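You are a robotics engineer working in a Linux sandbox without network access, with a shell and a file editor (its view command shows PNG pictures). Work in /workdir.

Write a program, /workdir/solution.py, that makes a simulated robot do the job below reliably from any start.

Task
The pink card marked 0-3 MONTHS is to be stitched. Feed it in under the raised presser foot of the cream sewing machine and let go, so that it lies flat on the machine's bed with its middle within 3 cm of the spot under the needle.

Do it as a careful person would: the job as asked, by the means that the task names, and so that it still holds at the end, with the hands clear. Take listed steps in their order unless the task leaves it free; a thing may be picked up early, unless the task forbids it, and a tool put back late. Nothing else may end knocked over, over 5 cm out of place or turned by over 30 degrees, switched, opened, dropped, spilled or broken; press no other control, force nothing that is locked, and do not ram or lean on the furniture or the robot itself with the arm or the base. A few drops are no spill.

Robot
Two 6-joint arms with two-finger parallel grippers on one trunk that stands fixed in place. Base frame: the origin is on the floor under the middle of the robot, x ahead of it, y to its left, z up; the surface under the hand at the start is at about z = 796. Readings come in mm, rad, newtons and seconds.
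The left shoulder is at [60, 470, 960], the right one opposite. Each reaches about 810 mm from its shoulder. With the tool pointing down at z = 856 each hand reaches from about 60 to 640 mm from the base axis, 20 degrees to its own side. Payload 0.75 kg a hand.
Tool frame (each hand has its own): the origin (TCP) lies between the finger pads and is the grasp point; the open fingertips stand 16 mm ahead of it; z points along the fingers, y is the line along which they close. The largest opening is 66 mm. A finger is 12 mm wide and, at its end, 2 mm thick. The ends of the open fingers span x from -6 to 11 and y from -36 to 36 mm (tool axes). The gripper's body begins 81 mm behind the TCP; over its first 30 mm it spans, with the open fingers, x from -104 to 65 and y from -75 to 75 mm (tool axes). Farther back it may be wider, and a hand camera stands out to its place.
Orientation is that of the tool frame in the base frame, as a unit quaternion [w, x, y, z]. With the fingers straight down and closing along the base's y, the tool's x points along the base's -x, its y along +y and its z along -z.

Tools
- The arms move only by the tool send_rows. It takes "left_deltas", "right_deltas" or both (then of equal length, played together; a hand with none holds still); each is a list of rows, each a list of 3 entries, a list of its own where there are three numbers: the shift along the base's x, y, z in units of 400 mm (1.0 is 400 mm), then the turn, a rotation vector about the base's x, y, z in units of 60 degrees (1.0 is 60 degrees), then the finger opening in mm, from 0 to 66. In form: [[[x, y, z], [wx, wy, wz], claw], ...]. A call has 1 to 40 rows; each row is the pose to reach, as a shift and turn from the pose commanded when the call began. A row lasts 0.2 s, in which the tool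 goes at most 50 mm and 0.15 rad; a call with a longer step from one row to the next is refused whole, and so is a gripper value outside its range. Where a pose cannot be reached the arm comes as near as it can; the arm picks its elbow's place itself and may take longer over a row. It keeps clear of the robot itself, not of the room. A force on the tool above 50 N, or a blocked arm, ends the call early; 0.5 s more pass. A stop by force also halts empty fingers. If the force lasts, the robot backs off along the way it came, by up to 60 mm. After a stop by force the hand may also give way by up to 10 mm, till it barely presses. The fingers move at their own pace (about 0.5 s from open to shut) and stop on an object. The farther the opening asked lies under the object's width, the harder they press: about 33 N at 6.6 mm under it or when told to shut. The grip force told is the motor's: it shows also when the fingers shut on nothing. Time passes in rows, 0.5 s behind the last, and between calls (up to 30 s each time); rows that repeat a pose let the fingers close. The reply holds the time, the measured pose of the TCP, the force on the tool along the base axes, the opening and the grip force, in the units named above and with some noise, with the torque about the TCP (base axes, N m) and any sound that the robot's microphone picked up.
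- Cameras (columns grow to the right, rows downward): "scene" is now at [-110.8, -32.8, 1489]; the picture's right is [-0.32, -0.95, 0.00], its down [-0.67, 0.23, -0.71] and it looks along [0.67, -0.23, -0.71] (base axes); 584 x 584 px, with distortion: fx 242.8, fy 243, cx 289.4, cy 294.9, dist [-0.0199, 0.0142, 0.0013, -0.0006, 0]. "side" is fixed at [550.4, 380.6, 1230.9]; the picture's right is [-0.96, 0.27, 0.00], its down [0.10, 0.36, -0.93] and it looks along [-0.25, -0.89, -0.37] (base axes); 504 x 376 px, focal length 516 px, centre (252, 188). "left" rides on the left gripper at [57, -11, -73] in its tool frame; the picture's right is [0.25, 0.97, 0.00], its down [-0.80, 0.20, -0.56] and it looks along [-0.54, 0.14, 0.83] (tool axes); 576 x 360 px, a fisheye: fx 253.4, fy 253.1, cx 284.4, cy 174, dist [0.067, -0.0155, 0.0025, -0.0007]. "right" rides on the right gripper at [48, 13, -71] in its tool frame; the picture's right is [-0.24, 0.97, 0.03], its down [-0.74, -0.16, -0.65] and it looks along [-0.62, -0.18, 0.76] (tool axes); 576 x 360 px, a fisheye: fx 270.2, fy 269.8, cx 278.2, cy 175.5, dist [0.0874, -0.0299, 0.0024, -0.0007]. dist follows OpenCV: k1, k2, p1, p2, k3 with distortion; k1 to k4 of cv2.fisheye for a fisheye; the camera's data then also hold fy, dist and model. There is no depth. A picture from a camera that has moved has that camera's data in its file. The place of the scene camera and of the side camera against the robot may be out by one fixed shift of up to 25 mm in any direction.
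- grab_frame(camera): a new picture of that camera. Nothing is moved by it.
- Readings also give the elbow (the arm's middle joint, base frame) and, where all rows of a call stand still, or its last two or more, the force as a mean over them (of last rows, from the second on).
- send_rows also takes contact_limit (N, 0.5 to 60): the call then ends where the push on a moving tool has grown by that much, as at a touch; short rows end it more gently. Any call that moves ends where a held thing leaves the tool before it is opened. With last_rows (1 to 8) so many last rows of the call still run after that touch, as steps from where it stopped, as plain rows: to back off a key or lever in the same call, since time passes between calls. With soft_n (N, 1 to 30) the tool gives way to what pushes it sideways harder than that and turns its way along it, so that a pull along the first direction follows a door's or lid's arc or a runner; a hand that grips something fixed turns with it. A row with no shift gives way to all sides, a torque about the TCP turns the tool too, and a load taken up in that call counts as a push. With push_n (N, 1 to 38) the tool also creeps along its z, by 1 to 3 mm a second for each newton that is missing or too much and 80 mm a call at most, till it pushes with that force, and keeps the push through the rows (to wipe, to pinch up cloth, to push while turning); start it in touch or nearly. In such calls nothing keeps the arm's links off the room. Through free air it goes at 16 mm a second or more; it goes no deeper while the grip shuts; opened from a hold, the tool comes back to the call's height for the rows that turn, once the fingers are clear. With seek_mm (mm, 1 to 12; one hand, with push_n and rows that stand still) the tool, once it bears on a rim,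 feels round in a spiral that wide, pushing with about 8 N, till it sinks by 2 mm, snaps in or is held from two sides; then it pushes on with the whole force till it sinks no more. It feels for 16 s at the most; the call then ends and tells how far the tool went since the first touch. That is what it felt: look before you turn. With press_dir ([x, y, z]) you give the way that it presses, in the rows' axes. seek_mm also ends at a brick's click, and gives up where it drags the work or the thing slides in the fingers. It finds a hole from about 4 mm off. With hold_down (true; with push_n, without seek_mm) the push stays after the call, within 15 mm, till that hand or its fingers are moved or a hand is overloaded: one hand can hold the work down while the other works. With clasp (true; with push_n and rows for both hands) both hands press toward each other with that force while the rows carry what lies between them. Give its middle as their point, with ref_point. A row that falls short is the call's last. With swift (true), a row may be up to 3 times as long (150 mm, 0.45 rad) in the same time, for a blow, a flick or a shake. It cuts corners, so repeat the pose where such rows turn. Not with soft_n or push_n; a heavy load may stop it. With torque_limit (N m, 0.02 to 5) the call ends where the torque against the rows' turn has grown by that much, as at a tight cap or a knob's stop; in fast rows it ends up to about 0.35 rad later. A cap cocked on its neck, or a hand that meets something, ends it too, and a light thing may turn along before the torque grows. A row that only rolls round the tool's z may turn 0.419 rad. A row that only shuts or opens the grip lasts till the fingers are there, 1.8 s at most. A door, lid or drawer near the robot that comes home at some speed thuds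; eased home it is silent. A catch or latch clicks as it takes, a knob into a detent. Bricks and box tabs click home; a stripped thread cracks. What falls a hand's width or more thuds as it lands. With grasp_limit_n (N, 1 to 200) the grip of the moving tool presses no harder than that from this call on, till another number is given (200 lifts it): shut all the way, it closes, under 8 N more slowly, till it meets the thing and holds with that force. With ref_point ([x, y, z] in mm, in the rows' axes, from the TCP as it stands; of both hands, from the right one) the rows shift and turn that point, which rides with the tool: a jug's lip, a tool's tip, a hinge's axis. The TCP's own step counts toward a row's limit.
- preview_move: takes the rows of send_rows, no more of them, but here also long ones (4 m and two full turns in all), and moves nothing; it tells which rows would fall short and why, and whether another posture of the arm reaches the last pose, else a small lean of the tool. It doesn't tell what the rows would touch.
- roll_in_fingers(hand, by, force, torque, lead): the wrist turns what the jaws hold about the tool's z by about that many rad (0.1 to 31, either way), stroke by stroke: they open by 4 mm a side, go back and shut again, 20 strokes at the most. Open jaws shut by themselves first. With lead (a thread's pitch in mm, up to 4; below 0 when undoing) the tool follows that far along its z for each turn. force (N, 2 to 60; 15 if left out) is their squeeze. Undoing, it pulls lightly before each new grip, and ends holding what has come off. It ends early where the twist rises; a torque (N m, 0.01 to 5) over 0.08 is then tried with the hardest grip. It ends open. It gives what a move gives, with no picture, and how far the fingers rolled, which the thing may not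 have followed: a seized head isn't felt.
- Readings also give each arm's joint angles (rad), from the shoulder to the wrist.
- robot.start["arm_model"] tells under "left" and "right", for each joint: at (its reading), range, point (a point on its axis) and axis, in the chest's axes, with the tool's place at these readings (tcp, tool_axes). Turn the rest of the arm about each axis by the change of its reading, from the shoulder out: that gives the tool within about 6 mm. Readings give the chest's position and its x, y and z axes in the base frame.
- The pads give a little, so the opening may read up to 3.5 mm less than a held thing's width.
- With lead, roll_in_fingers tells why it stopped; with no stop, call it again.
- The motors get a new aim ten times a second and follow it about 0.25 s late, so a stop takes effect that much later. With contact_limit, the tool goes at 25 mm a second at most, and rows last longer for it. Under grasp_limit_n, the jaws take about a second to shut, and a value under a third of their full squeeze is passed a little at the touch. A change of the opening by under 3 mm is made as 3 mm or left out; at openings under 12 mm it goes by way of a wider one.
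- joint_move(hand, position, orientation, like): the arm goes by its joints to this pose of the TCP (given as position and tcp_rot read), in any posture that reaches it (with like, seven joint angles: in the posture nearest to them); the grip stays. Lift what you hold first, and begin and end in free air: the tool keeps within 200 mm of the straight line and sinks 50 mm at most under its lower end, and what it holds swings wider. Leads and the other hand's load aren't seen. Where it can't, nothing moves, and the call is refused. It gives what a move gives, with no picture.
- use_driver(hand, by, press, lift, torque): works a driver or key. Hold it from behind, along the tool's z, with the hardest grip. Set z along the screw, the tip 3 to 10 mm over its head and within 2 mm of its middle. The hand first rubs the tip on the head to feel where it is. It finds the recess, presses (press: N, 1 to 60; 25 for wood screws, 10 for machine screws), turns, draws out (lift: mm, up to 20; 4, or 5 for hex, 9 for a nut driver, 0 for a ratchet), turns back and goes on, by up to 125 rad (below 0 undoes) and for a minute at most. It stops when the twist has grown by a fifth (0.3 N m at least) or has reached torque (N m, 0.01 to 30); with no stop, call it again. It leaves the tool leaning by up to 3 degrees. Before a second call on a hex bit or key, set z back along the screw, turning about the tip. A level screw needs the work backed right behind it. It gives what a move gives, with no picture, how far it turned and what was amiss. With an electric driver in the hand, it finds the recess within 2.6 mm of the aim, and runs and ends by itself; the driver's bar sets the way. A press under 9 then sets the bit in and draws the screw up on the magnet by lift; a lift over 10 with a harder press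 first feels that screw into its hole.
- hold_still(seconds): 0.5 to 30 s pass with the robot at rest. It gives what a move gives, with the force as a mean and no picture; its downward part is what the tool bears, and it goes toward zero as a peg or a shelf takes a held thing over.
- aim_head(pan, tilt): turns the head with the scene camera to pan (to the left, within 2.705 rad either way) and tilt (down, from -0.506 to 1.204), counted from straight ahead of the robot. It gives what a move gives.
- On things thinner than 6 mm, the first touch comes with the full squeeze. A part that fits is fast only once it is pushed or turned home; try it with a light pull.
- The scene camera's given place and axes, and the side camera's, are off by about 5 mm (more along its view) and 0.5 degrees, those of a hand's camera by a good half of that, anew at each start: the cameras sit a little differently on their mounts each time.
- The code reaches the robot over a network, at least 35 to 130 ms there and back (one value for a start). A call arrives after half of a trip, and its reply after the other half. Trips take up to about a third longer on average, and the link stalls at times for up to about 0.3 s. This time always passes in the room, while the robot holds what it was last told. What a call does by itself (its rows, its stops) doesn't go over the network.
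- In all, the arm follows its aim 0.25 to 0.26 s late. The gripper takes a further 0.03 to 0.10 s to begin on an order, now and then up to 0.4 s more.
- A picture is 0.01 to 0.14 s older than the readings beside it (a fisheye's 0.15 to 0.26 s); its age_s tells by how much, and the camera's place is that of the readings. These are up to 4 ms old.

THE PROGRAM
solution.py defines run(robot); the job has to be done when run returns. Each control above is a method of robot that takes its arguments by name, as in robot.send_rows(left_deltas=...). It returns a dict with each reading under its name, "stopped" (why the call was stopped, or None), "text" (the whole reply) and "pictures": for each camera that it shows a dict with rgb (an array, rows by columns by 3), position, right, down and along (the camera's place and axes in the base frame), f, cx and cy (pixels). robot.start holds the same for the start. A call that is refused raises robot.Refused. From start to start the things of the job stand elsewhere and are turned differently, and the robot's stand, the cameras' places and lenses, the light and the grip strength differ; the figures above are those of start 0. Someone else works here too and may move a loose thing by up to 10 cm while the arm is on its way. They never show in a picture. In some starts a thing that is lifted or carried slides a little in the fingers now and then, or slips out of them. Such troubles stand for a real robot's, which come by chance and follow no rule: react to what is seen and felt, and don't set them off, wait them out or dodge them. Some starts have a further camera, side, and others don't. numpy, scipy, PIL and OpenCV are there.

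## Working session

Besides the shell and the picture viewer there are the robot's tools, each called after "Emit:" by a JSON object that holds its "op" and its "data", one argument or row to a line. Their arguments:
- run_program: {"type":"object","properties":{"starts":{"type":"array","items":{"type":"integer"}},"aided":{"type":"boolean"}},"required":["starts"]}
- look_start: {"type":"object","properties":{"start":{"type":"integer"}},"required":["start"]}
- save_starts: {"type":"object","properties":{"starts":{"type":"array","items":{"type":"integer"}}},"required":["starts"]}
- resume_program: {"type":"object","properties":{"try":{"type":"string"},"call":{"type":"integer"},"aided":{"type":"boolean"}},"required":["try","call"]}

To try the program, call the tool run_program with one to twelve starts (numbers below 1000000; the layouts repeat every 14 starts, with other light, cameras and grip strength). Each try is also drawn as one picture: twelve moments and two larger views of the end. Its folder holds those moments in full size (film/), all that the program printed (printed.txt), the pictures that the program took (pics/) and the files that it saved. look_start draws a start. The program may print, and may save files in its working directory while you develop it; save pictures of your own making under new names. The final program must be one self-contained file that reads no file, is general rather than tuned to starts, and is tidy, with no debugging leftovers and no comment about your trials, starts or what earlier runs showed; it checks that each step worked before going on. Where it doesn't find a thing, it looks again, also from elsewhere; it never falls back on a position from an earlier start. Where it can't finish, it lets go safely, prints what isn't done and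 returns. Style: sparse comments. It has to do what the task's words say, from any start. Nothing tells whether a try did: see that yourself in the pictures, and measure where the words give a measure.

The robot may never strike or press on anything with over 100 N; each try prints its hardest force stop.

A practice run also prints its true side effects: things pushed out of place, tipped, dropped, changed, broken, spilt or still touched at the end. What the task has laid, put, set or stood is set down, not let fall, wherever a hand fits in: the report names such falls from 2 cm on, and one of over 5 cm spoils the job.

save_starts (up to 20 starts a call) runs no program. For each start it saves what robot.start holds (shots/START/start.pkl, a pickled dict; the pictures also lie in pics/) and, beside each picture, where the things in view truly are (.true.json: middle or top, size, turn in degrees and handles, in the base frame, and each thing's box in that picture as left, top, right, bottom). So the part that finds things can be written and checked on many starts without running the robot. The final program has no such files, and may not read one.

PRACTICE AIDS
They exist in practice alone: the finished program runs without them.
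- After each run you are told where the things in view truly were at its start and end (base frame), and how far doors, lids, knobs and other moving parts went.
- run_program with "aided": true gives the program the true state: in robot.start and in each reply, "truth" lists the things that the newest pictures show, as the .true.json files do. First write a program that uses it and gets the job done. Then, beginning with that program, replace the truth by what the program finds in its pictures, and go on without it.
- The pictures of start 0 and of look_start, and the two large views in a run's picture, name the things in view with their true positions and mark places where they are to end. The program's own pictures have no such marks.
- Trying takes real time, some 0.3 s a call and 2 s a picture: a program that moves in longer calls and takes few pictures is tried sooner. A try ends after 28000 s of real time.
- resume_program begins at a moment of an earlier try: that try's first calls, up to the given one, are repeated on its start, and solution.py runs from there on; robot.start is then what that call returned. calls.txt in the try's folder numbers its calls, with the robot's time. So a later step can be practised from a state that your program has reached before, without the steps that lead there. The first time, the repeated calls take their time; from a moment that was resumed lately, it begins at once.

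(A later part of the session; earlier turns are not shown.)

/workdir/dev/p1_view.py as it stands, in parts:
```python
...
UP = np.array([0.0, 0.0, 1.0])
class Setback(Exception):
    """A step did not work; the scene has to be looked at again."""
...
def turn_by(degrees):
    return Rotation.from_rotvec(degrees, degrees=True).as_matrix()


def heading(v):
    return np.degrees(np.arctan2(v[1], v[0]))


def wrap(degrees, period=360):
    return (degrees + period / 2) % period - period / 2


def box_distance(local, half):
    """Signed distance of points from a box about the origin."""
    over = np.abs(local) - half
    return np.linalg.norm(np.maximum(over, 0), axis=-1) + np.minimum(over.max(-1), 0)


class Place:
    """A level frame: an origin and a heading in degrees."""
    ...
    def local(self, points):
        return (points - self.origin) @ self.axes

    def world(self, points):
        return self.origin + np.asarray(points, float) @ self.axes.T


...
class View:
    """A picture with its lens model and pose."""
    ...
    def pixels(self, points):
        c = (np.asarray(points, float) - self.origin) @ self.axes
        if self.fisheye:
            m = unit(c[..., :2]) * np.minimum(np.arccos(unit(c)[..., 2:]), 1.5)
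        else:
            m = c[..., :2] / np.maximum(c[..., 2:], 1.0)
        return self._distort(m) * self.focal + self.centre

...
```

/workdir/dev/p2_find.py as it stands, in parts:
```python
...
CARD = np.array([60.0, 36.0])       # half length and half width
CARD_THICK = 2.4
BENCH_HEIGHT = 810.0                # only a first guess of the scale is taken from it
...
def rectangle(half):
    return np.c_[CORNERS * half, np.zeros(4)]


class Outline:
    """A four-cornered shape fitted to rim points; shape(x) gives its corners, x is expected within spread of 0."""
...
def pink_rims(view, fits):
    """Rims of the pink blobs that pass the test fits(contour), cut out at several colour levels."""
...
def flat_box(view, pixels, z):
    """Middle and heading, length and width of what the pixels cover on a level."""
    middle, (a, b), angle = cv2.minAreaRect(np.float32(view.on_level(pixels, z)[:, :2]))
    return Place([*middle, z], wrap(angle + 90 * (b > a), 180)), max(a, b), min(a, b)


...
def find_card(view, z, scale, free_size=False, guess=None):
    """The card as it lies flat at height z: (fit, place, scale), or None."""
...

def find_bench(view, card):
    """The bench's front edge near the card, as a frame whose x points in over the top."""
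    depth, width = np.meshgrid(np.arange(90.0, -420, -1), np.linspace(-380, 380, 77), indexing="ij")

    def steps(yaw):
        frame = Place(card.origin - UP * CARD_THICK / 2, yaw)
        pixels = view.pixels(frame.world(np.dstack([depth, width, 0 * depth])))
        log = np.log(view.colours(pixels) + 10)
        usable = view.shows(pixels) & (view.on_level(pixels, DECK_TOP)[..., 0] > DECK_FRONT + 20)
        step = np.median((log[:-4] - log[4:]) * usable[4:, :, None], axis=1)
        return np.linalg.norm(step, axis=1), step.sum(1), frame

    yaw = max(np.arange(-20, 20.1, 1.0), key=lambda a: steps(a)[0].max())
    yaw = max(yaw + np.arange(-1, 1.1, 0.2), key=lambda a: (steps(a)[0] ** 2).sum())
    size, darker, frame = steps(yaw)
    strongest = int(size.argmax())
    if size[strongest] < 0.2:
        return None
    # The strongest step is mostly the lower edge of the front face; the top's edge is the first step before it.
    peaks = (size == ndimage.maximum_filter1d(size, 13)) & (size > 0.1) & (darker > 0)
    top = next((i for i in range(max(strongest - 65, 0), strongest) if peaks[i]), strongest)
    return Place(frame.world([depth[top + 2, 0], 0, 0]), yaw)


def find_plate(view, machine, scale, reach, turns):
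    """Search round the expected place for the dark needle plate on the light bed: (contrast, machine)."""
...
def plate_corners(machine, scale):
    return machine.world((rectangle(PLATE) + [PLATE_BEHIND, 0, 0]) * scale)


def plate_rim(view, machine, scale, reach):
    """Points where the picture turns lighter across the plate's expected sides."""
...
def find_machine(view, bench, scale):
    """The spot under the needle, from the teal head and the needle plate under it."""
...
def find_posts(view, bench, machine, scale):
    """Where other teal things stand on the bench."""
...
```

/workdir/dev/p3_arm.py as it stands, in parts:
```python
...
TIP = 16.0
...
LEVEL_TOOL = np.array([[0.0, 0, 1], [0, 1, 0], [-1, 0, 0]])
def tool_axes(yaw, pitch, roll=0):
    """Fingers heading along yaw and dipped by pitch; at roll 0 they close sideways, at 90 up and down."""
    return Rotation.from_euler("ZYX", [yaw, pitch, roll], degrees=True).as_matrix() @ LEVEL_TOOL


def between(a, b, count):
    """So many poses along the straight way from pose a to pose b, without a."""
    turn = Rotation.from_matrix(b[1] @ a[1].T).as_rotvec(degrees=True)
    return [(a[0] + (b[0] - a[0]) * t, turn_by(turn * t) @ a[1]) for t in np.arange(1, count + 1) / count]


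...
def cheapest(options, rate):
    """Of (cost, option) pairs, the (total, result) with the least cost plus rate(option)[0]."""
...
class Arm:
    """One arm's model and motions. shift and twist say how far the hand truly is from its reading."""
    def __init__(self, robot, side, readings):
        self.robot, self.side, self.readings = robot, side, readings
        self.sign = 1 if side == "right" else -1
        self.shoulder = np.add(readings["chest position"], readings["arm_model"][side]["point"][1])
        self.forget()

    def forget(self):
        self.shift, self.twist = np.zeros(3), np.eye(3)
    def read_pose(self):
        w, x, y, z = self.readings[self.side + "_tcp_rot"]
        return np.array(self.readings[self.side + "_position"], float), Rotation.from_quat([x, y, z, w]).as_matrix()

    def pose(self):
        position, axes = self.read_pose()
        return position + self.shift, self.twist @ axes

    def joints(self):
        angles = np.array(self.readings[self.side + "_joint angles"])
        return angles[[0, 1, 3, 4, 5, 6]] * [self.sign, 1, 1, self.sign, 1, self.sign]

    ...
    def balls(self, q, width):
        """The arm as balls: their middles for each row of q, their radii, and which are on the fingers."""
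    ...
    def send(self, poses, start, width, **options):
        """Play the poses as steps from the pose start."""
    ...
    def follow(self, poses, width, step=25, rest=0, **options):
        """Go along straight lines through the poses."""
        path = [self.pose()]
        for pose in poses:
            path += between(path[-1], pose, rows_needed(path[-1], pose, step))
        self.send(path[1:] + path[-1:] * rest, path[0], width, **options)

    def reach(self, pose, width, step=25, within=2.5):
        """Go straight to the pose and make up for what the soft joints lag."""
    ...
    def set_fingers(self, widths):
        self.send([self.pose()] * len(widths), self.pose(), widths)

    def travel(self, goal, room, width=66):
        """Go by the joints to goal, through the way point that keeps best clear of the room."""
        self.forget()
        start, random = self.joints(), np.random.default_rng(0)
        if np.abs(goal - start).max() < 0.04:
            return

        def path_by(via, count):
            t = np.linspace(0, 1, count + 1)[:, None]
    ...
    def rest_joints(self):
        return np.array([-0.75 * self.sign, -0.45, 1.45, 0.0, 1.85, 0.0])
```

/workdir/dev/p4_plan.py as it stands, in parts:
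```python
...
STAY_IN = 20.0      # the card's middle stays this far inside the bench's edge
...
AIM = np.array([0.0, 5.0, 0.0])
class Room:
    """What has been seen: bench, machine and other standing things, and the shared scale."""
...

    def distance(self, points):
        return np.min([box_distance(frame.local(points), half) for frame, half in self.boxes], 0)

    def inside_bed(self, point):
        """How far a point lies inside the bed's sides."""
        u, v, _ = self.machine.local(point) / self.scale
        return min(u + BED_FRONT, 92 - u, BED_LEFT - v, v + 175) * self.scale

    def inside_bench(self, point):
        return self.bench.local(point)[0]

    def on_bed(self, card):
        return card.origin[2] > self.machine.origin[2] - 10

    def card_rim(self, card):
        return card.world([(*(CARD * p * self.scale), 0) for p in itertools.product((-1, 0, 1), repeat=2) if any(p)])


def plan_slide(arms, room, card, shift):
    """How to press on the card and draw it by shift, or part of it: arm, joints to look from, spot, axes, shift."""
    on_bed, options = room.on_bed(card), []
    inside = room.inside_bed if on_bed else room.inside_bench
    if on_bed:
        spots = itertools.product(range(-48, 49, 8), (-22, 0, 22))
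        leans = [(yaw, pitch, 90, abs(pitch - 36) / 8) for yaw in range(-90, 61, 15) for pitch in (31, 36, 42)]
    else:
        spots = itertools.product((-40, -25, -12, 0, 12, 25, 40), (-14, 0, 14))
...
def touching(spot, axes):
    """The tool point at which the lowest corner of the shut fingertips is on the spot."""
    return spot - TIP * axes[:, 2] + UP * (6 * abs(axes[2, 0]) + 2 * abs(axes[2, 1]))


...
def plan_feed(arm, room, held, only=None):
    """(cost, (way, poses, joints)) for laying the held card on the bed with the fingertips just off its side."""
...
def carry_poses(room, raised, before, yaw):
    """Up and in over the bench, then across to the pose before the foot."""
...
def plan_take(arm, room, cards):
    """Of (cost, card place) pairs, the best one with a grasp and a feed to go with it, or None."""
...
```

```bash
cd /workdir/dev; cat > p5_job.py <<'E'


# ---------------------------------------------------------------- the job

HEAD_AIMS = [(-0.3, 0.75), (-0.55, 0.7), (0.1, 0.7), (-0.3, 0.95), (-0.9, 0.75), (0.6, 0.75)]
PRESS = dict(push_n=3, press_dir=[0, 0, -1])


class Job:
    def __init__(self, robot):
        self.robot, self.readings = robot, dict(robot.start)
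        self.arms = [Arm(robot, side, self.readings) for side in ("right", "left")]
        self.room = Room(np.array(robot.start["pictures"]["scene"]["position"], float), 1.0)
        self.eye_shift, self.gauged, self.card = np.zeros(3), False, None

    def view(self, camera="scene"):
        view = View(self.robot.grab_frame(camera=camera)["pictures"][camera])
        return view.moved(self.eye_shift) if camera == "scene" else view

    def park(self, arm):
        arm.back_out()
        rest = arm.rest_joints()
        if self.room.machine is None:
            arm.travel(np.r_[arm.joints()[0], rest[1:]], self.room)
        arm.travel(rest, self.room.with_card(self.card))

    def clear_hands(self):
        for arm in self.arms:
            self.park(arm)

    def bring(self, arm, joints):
        self.park(self.arms[arm is self.arms[0]])
        arm.back_out()
        arm.travel(joints, self.room.with_card(self.card))

    def survey(self):
        """Find the card, and from it the scale, the bench's edge and the machine."""
        self.clear_hands()
        for pan, tilt in HEAD_AIMS:
            self.robot.aim_head(pan=pan, tilt=tilt)
            view = self.view()
            found = find_card(view, 860, 1.06, free_size=True)
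            if not found:
                continue
            ratio = found[2] / (view.origin[2] - 860)
            scale = ratio * view.origin[2] / (1 + BENCH_HEIGHT * ratio)
            found = find_card(view, BENCH_HEIGHT * scale, scale)
            bench = found and find_bench(view, found[1])
            machine = bench and find_machine(view, bench, scale)
            if machine:
                self.room = Room(view.origin, scale, bench, machine, find_posts(view, bench, machine, scale))
                self.card = found[1]
                return
        raise Setback("the card, the bench's edge and the sewing machine were not all found")

    def see_card(self):
        """Where the head sees the card lie flat, on the bench or on the bed, or None."""
        view, room, options = self.view(), self.room, []
        for frame in (room.bench, room.machine):
            found = find_card(view, frame.origin[2] + CARD_THICK / 2, room.scale, guess=self.card)
            if found and found[0].score > 0.4 and (room.inside_bed(found[1].origin) > -8) == (frame is room.machine):
                options.append(found)
        return max(options, key=lambda f: f[0].score)[1] if options else None

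    def locate_card(self):
        card = self.see_card()
        if card is None:
            self.clear_hands()
            card = self.see_card()
        if card is None:
            raise Setback("the card is not seen lying flat on the bench or the bed")
        self.card = card
        return card

    def gauge_on_card(self, arm):
        """Learn from the hand's camera how the hand stands to the card."""
        view, card, scale = self.view(arm.side), self.card, self.room.scale
        spread = 10 if self.gauged else 20

        def fits(contour):
            box, length, _ = flat_box(view, contour, card.origin[2])
            return np.linalg.norm(box.origin - card.origin) < 200 and 50 < length < 300

        fits = [arm.fit_error(view, *rim, card.world(rectangle(CARD * scale)), spread, CARD_THICK)
                for rim in pink_rims(view, fits)]
        fit = max(fits, key=lambda f: f.score, default=None)
        if fit is None or fit.score < 0.55:
            raise Setback("the hand's camera does not show the card")
        if np.linalg.norm(fit.x[:3]) > 3.5 * spread or np.linalg.norm(fit.x[3:]) > 12:
            raise Setback("the card is no longer where it was seen")
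        arm.shift, arm.twist = fit.x[:3], turn_by(fit.x[3:])

    def gauge_on_plate(self, arm):
        """Learn from the hand's camera how the hand stands to the needle plate."""
        view, machine, scale = self.view(arm.side), self.room.machine, self.room.scale
        point, fits = arm.read_pose()[0], []
        for rise in (-16, -8, 0, 8, 16):
            level = Place(machine.origin + rise * UP, machine.yaw)
            fits.append(find_plate(view, level, scale, 39, range(-9, 10, 3)))
        contrast, seen = max(fits, key=lambda f: f[0])
        rim = plate_rim(view, seen, scale, 7.0)
        for _ in range(2):
            fit = arm.fit_error(view, rim, np.zeros(len(rim), bool), plate_corners(machine, scale), 10)
            rim = plate_rim(view.moved(fit.x[:3], fit.x[3:], point), machine, scale, 3.0)
        if contrast < 0.3 or fit.score < 0.45 or np.linalg.norm(fit.x[:3]) > 35 or np.linalg.norm(fit.x[3:]) > 12:
            raise Setback("the hand's camera does not show the needle plate")
        return fit.x[:3], turn_by(fit.x[3:])

    def align_head(self, arm):
        """Put the first gauged offset down to the head camera's place."""
        room, shift = self.room, -arm.shift

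        def moved(place):
            return Place(place.origin + shift, place.yaw)

        self.room = Room(room.eye + shift, room.scale, moved(room.bench), moved(room.machine),
                         [moved(post) for post in room.posts])
        self.card, self.eye_shift, self.gauged = moved(self.card), self.eye_shift + shift, True

    def first_look(self):
        """Look at the card with a hand from a safe height, to tie the head's picture to the arms."""
        plan = plan_look(self.arms, self.room, self.card)
        if plan is None:
            raise Setback("the card is out of reach")
        arm, joints = plan
        self.bring(arm, joints)
        self.locate_card_again()
        self.gauge_on_card(arm)
        self.align_head(arm)

    def locate_card_again(self):
        """Check, without moving an arm, that the card still lies where it did."""
        card, before = self.see_card(), self.card
        if card is not None and (np.linalg.norm(card.origin - before.origin) > 8
                                 or abs(wrap(card.yaw - before.yaw, 180)) > 8):
            self.card = card
            raise Setback("the card has been moved")
        return card is not None

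    def slide(self, shift):
        """Press on the card with the shut fingertips and draw it along."""
        plan = plan_slide(self.arms, self.room, self.card, shift)
        if plan is None:
            raise Setback("no hand can press on the card where it lies")
        arm, joints, spot, axes, shift = plan
        self.bring(arm, joints)
        self.locate_card_again()
        self.gauge_on_card(arm)
        press = touching(spot, axes)
        arm.set_fingers([0])
        arm.way_out = [-50 * axes[:, 2]]
        arm.reach((press + 15 * UP, axes), 0, step=20)
        arm.way_out.insert(0, 35 * UP)
        for _ in range(4):
            arm.send([arm.pose()] * 7, arm.pose(), 0, **PRESS)
            if arm.pose()[0][2] < press[2] + 5:
                break
        self.locate_card_again()
        start = arm.pose()
        arm.follow([(start[0] + shift, start[1])], 0, step=10, **PRESS)
        self.card = Place(self.card.origin + (arm.pose()[0] - start[0]) * [1, 1, 0], self.card.yaw)
        arm.back_out()

    def slide_to_edge(self):
        room, card = self.room, self.card
        out = STAY_IN - room.inside_bench(card.origin)
        goals = [(abs(d) / 40, Place(card.origin + room.bench.axes @ [out, d, 0], card.yaw))
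                 for d in (0, 40, -40, 80, -80, 130, -130, 190, -190)]
        plan = plan_take(self.arms[0], room, goals)
        if plan is None:
            raise Setback("there is no place at the bench's edge from which the card can be fed")
        self.slide(plan["card"].origin - card.origin)

    def see_held(self, arm, held):
        """The card's place in the fingers, as the head sees it."""
        found = find_held(self.view(), arm.pose(), held, self.room.scale)
        if found is None:
            raise Setback("the card is not in the fingers")
        return found

    def take_and_feed(self, plan):
        arm, room = self.arms[0], self.room
        self.bring(arm, plan["at_machine"])
        at_machine = self.gauge_on_plate(arm)
        self.bring(arm, plan["at_card"])
        self.locate_card_again()
        self.gauge_on_card(arm)

        _, high, low, under, raised = plan["grasp"]
        arm.follow([high], 66)
        arm.way_out = [high[0] - under[0]]
        arm.reach(low, 66, step=12)
        arm.way_out = [low[0] - under[0], high[0] - low[0]]
        arm.reach(under, 66, step=10)
        poses = between(arm.pose(), raised, 8)
        arm.send(poses + poses[-1:] * 2, arm.pose(), [58, 50, 42, 34, 26, 18, 9, 0, 0, 0])

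        held = plan["held"]
        way, (_, before, fed, back), _ = plan_feed(arm, room, held, only=plan["way"])[1]
        lifted, top, over = carry_poses(room, raised, before, plan["yaw"])
        arm.follow([lifted, top], 0, step=15)
        arm.shift, arm.twist = at_machine
        arm.reach(over, 0, step=20, within=5)
        held = self.see_held(arm, held)
        feed = plan_feed(arm, room, held, only=way)[1]
        if feed is None:
            raise Setback("the card sits too badly in the fingers")
        _, before, fed, back = feed[1]
        arm.reach(before, 0, step=12)
        arm.reach(fed, 0, step=10)
        arm.way_out = [back[0] - fed[0]]
        arm.set_fingers([8, 16, 24, 32, 40, 48, 48])
        self.card = Place(room.machine.origin, self.card.yaw)
        arm.back_out()

    def off_aim(self, card):
        return (self.room.machine.world(AIM) - card.origin) * [1, 1, 0]

    def step(self, within):
        """Do whatever the card's place calls for next; True when the job is done."""
        if self.room.machine is None:
            self.survey()
        else:
            self.locate_card()
        if not self.gauged:
            self.first_look()
        room, card = self.room, self.card
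        if room.on_bed(card):
            if np.linalg.norm(self.off_aim(card)) > within:
                self.slide(self.off_aim(card))
                return False
            self.clear_hands()
            card = self.locate_card()
            return room.on_bed(card) and np.linalg.norm(self.off_aim(card)) <= within + 2
        plan = plan_take(self.arms[0], room, [(0, card)])
        if plan:
            self.take_and_feed(plan)
        else:
            self.slide_to_edge()
        return False


def run(robot):
    job = Job(robot)
    for turn in range(10):
        try:
            if job.step(12):
                print("The card lies under the needle.")
                return
        except Setback as setback:
            print(f"Setback: {setback}.")
    job.clear_hands()
    print("Not done: the card does not lie under the needle.")
E
python - <<'E'
import re
p=open('/workdir/dev/p3_arm.py').read()
p=p.replace('''        self.forget()

    def forget''','''        self.way_out = []
        self.forget()

    def forget''')
p=p.replace('''    def joints(self):''','''    def fit_error(self, view, rim, hidden, corners, spread, thick=0.0):
        """The shift and turn of the hand that make its camera see the corners on this rim."""
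        point = self.read_pose()[0]
        offset = corners.mean(0) - flat_box(view, rim, corners[0, 2])[0].origin
        return Outline(view, rim, hidden, lambda x: point + (corners - x[:3] - point) @ turn_by(x[3:]),
                       [spread] * 3 + [3.5] * 3, thick, np.r_[offset, 0, 0, 0])

    def joints(self):''')
p=p.replace('''    def travel(self''','''    def back_out(self):
        """Leave the work by the shifts noted on the way in."""
        (point, axes), shifts, self.way_out = self.pose(), self.way_out, []
        if shifts:
            width = np.clip(self.readings[self.side + "_width"], 0, 66)
            self.follow([(point + shift, axes) for shift in np.cumsum(shifts, 0)], width, step=40)

    def travel(self''')
open('/workdir/dev/p3_arm.py','w').write(p)
p=open('/workdir/dev/p4_plan.py').read()
p=p.replace('''    def distance(self, points):''','''    def with_card(self, card):
        room = copy.copy(self)
        room.boxes = self.boxes + ([(card, np.r_[CARD * self.scale, 3])] if card else [])
        return room

    def distance(self, points):''')
p=p.replace('''def plan_slide(''','''def plan_look(arms, room, card):
    """An arm and its joints for a look at the card from well above it."""
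    options = [(abs(pitch - 60) / 15 + abs(turn) / 40 + (190 - away) / 40 + 4 * (arm.side == "left"), (arm, turn, pitch, away))
               for arm, turn, pitch, away in itertools.product(arms, (-30, 0, 30), (45, 60, 75), (190, 150))]

    def rate(option):
        arm, turn, pitch, away = option
        axes = tool_axes(heading(card.origin - arm.shoulder) + turn, pitch)
        cost, q = arm.rate([(card.origin + axes @ [0.25 * away, 0, -away], axes)], 66, room, watched=room.card_rim(card))
        if q is None:
            return np.inf, None
        middles, radii, _ = arm.balls(q, 66)
        return cost + max(70 - (room.distance(middles) - radii).min(), 0) / 8, (arm, q[0])

    return cheapest(options, rate)[1]


def plan_slide(''')
open('/workdir/dev/p4_plan.py','w').write(p)
p=open('/workdir/dev/p2_find.py').read()
p=p.replace('''def find_bench(''','''def find_held(view, pose, held, scale):
    """The card's place in the plane of the shut fingers, counted from their tips, or None."""
    def place(x):
        return Place(held.origin + x[:3], held.yaw + x[3])

    def shape(x):
        return pose[0] + (place(x).world(rectangle(CARD * scale))[:, [1, 2, 0]] + [0, 0, TIP]) @ pose[1].T

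    expected = view.pixels(shape(np.zeros(4)))

    def fits(contour):
        return np.linalg.norm(contour.mean(0) - expected.mean(0)) < np.ptp(expected, axis=0).max()

    found = [Outline(view, *rim, shape, [15, 15, 1, 20], CARD_THICK) for rim in pink_rims(view, fits)]
    fit = max(found, key=lambda f: f.score, default=None)
    if fit is None or not fit.pinned or fit.score < 0.4:
        return None
    return place(fit.x) if box_distance(place(fit.x).local(np.zeros(3))[:2], CARD * scale) < 5 else None


def find_bench(''')
open('/workdir/dev/p2_find.py','w').write(p)
E
cat > tail.py <<'E'


# ================= dev tail
import pickle, time, functools, traceback
np.set_printoptions(precision=1, suppress=True, linewidth=200)
LOG = []
TRUTH = {}
class Spy:
    def __init__(s, r):
        s.r = r; s.start = r.start; s.Refused = r.Refused; s.last = r.start; s.n = 0; s.note(r.start)
    def note(s, rep):
        for t in rep.get('truth') or []:
            if isinstance(t, dict): TRUTH[t['name']] = t
        if 'right_position' in rep: s.last = rep
        return rep
    def send_rows(s, **k):
        h = 'right' if 'right_deltas' in k else 'left'; rows = k[h + '_deltas']; p0 = np.array(s.last[h + '_position'])
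        rep = s.note(s.r.send_rows(**k)); s.n += 1
        d = np.array(rows[-1][0]) * 400
        print('   #%d t%.1f %s n%d' % (s.n, rep['t'], h[0], len(rows)), d, 'miss', np.array(rep[h + '_position']) - p0 - d, 'at', np.array(rep[h + '_position']), 'w', rep[h + '_width'], 'F', np.array(rep[h + '_force']).round(), 'push' if 'push_n' in k else '', rep['stopped'] or '', *[l for l in rep['text'].split('\n') if 'sound' in l or 'hear' in l])
        return rep
    def aim_head(s, **k):
        s.n += 1; return s.note(s.r.aim_head(**k))
    def hold_still(s, **k):
        s.n += 1; return s.note(s.r.hold_still(**k))
    def grab_frame(s, camera):
        rep = s.note(s.r.grab_frame(camera=camera)); s.n += 1
        c = TRUTH.get('store card')
        print('   #%d pic %s [%d]' % (s.n, camera, len(LOG)), c and (c['centre'], c['yaw'], c['tilt']))
        j = JOB[0]
        fl = lambda p: p and (p.origin, p.yaw)
        LOG.append(dict(cam=camera, pic=rep['pictures'][camera], state={k: v for k, v in s.last.items() if k != 'pictures'}, T=dict(TRUTH), eye_shift=j.eye_shift, scale=j.room.scale, bench=fl(j.room.bench), machine=fl(j.room.machine), card=fl(j.card), by=traceback.extract_stack()[-3].name, err=[(a.shift, a.twist) for a in j.arms]))
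        return rep
def show(v):
    if isinstance(v, Place): return 'P(%s %.1f)' % (v.origin, v.yaw)
    if isinstance(v, Outline): return 'O(%s sc%.2f %s)' % (v.x, v.score, v.sides)
    if isinstance(v, Arm): return v.side
    if isinstance(v, np.ndarray) and v.shape == (3, 3): return 'R%s' % Rotation.from_matrix(v @ LEVEL_TOOL.T).as_euler('ZYX', degrees=True)
    if isinstance(v, (tuple, list)): return '(' + ' '.join(show(x) for x in v) + ')'
    if isinstance(v, dict): return '{' + ' '.join('%s=%s' % (k, show(x[-2] if k == 'grasp' else x)) for k, x in v.items()) + '}'
    if isinstance(v, float): return '%.3f' % v
    return str(v)
def spy(owner, name, before=False):
    f = owner[name] if isinstance(owner, dict) else getattr(owner, name)
    @functools.wraps(f)
    def g(*a, **k):
        if before: print('>', name, show(a[1:]))
        t = time.process_time(); r = f(*a, **k)
        if not before: print(' ', name, '%.1fs' % (time.process_time() - t), show(r))
        return r
    owner.__setitem__(name, g) if isinstance(owner, dict) else setattr(owner, name, g)
for n in 'find_card find_held find_bench find_machine find_posts plan_look plan_slide plan_take'.split():
    if n in globals(): spy(globals(), n)
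spy(Arm, 'fit_error')
for n in 'step slide take_and_feed first_look'.split():
    if hasattr(Job, n): spy(Job, n, True)
JOB = []
_init = Job.__init__
def _i(s, r): JOB[:] = [s]; _init(s, r)
Job.__init__ = _i
_run = run
def run(robot):
    try: _run(Spy(robot))
    finally:
        for l in LOG: l['pic'] = dict(l['pic'], rgb=cv2.imencode('.png', np.asarray(l['pic']['rgb'], np.uint8))[1])
        pickle.dump(LOG, open('log.pkl', 'wb'))
E
cat > mk.sh <<'E'
#!/bin/sh
cd /workdir/dev
cat p1_view.py p2_find.py p3_arm.py p4_plan.py p5_job.py > core.py
if [ "$1" = final ]; then cp core.py ../solution.py; else cat core.py tail.py > ../solution.py; fi
python -c "import sys; sys.path.insert(0,'/workdir'); import solution" && wc -l ../solution.py
E
chmod +x mk.sh; ./mk.sh
```

```text
1121 ../solution.py
```

Emit:
{"op": "run_program", "data": {
  "starts": [0],
  "aided": true
}}

```text
start 0: the program ran to its end; ended at 138 s after 80 calls; force stops 0; side effects: none; picture: runs/008_start0/film.png
truly, at the start (base frame, mm): store card middle [335.0, -176.0, 797.0], turned 177.0 degrees; sewing machine bed top [499.0, -446.0, 861.0], turned -93.0 degrees; sewing machine foot lever middle [488.0, -380.0, 982.0], turned to 0.1 degrees (shut 0.0, open 50.0); sewing machine needle bar middle [498.0, -427.0, 926.0], slid to 1.0 (shut 0.0, open 25.0); sewing machine presser foot middle [512.0, -428.0, 903.0], slid to 0.0 (shut 0.0, open 21.0); sewing machine middle [504.0, -539.0, 942.0], turned -93.0 degrees; denim patch middle [423.0, 160.0, 797.0], its own corners [[486.0, 212.0, 797.0], [376.0, 219.0, 801.0], [363.0, 110.0, 797.0], [473.0, 103.0, 797.0]], 100% lying open; sewing machine stitch dial middle [423.0, -658.0, 945.0], turned to 0.0 degrees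 (shut 0.0, open 120.0); fabric shaver power switch middle [571.0, -175.0, 875.0], slid to -0.0 (shut 0.0, open 13.0); bobbin middle [577.0, -31.0, 801.0], turned 147.0 degrees; belt punch lever middle [647.0, 59.0, 1013.0], turned to -0.0 degrees (shut 0.0, open 32.0); bobbin middle [575.0, -105.0, 801.0], turned 131.0 degrees; fabric shaver middle [594.0, -186.0, 859.0], turned -117.0 degrees; sewing machine power switch middle [411.0, -684.0, 822.0], slid to -0.0 (shut 0.0, open 13.0); belt punch ram middle [675.0, 58.0, 934.0], slid to -0.0 (shut 0.0, open 35.0); bobbin middle [665.0, -122.0, 801.0], turned -166.0 degrees
truly, at the end (base frame, mm): store card middle [319.0, 62.0, 797.0], turned 157.0 degrees; sewing machine bed top [499.0, -446.0, 861.0], turned -93.0 degrees; sewing machine stitch dial middle [423.0, -658.0, 945.0], turned to 0.0 degrees (shut 0.0, open 120.0); hook rail first hook middle [458.0, 795.0, 1021.0], turned to 0.0 degrees (shut 0.0, open 42.0); sewing machine sew button middle [461.0, -491.0, 1003.0], slid to -0.0 (shut 0.0, open 3.0); sewing machine hand wheel middle [495.0, -728.0, 996.0], turned to -0.0 degrees (shut 0.0, open 360.0); hook rail second hook middle [518.0, 761.0, 1007.0], turned to 42.0 degrees (shut 0.0, open 42.0); sewing machine middle [504.0, -539.0, 942.0], turned -93.0 degrees; sewing machine foot lever middle [488.0, -380.0, 982.0], turned to 0.1 degrees (shut 0.0, open 50.0); hook rail third hook middle [581.0, 789.0, 1021.0], turned to 0.0 degrees (shut 0.0, open 42.0)
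truly, parts that move: sewing machine foot lever turns from 0 (shut) to 50 (open) degrees: 0.1 at the start, 0.1 to 0.1 on the way, 0.1 at the end; sewing machine needle bar slides from 0 (shut) to 25 (open) mm: 1 at the start, 1 to 1 on the way, 1 at the end; sewing machine presser foot slides from 0 (shut) to 21 (open) mm: 0 at the start, 0 to 0 on the way, 0 at the end; sewing machine stitch dial turns from 0 (shut) to 120 (open) degrees: 0 at the start, 0 to 0 on the way, 0 at the end; fabric shaver power switch slides from 0 (shut) to 13 (open) mm: -0 at the start, -0 to -0 on the way, -0 at the end; belt punch lever turns from 0 (shut) to 32 (open) degrees: -0 at the start, -0 to -0 on the way, -0 at the end; sewing machine power switch slides from 0 (shut) to 13 (open) mm: -0 at the start, -0 to -0 on the way, -0 at the end; belt punch ram slides from 0 (shut) to 35 (open) mm: -0 at the start, -0 to -0 on the way, -0 at the end
08.6 -348.6  971. ] w 65.8 F [2. 2. 6.]  
   #69 pic right [27] ([319.0, 62.0, 797.0], 157.0, 0)
  fit_error 0.0s O([ 0.7  4.6 -4.8 -1.1  0.6 -0.2] sc0.53 [0.8 0.5 0.7 0.7])
  fit_error 0.0s O([ 0.7  4.1 -5.4 -1.2  0.5 -0.1] sc0.65 [0.8 0.4 0.7 0.7])
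   #70 t121.9 r n24 [-132.8  343.1  -63.2] miss [-4.  -6.  -4.2] at [271.8 -11.5 903.6] w 65.8 F [ -6. -12.   3.]  
   #71 pic scene [28] ([319.0, 62.0, 797.0], 157.0, 0)
  find_card 0.4s (O([-0.8  0.5  0.1 -0. ] sc1.00 [1. 1. 1. 1.]) P([319.6  60.9 800.2] -22.5) 0.985)
  find_card 0.4s (O([ 21.4   2.9 -19.9   0. ] sc0.57 [0.7 1.  0.6 0. ]) P([691.  386.4 865.1] 8.0) 0.986)
   #72 pic right [29] ([319.0, 62.0, 797.0], 157.0, 0)
  fit_error 0.0s O([ 59.8  49.1  67.3  19.1 -20.1   5.5] sc-0.49 [0.3 0.  0.  0.7])
  fit_error 0.0s O([ 5.3 -8.2 -6.  -1.3 -0.6  0.8] sc0.80 [0.9 0.3 1.  1. ])
  fit_error 0.0s O([ 5.1 -8.6 -6.  -1.1 -0.6  0.7] sc0.80 [0.9 0.3 1.  1. ])
  fit_error 0.0s O([ 4.8 -8.8 -6.2 -1.  -0.7  0.6] sc0.80 [0.9 0.3 1.  1. ])
  fit_error 0.0s O([ 4.8 -9.5 -5.9 -0.8 -0.7  0.7] sc0.80 [0.9 0.3 1.  1. ])
  fit_error 0.0s O([ 3.3 -9.8 -3.4 -1.2 -0.4  0.9] sc0.62 [0.8 0.  0.7 1. ])
  fit_error 0.0s O([  1.5 -10.2  -0.9  -1.6  -0.2   0.7] sc0.62 [0.8 0.  0.7 1. ])
   #73 t124.2 r n3 [ -9.6  41.5 -54.7] miss [ 2.7 -2.2 -0.3] at [264.9  27.8 848.6] w 65.8 F [ -5. -11.   7.]  
   #74 t125.2 r n2 [  0.1   8.6 -18.7] miss [-1.  -0.3 -1.2] at [264.   36.1 828.7] w 65.8 F [ -4. -11.   8.]  
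   #75 t126.5 r n4 [15.9 35.2 -1.8] miss [-0.8  2.9 -1.3] at [279.1  74.2 825.6] w 65.8 F [ -4. -13.   6.]  
   #76 t127.3 r n1 [ 0.8 -2.9  1.3] miss [-0.1  2.4 -3. ] at [279.8  73.7 823.9] w 65.8 F [ 1.  5. -2.]  
   #77 t128.0 r n1 [ 0.1 -2.4  3. ] miss [-0.  -2.3 -8.7] at [279.9  69.  818.2] w 65.8 F [ 5. 11. -8.]  
Setback: the right hand fell 9 mm short.
> step (12)
   #78 pic scene [30] ([319.0, 62.0, 797.0], 157.0, 0)
  find_card 0.4s (O([  3.1 -12.7   1.8  -0. ] sc0.60 [0.6 1.  0.8 0. ]) P([754.9 413.2 800.2] -62.3) 0.986)
  find_card 0.4s (O([16.  12.1  2.3  0. ] sc0.57 [0.7 1.  0.6 0. ]) P([687.2 394.7 865.1] 32.5) 0.986)
  plan_take 0.0s None
  plan_take 0.1s None
Setback: there is no place at the bench's edge from which the card can be fed.
   #79 t129.9 r n2 [-17.7 -41.4  22. ] miss [ 1.1 -1.  -1.6] at [263.3  26.6 838.6] w 65.8 F [  5.  11. -12.]  
   #80 t138.2 r n36 [ -32.9 -655.7  388. ] miss [6.8 0.8 9.4] at [ 237.2 -628.3 1236. ] w 65.8 F [  2.  -1. -10.]  
Not done: the card does not lie under the needle.
```

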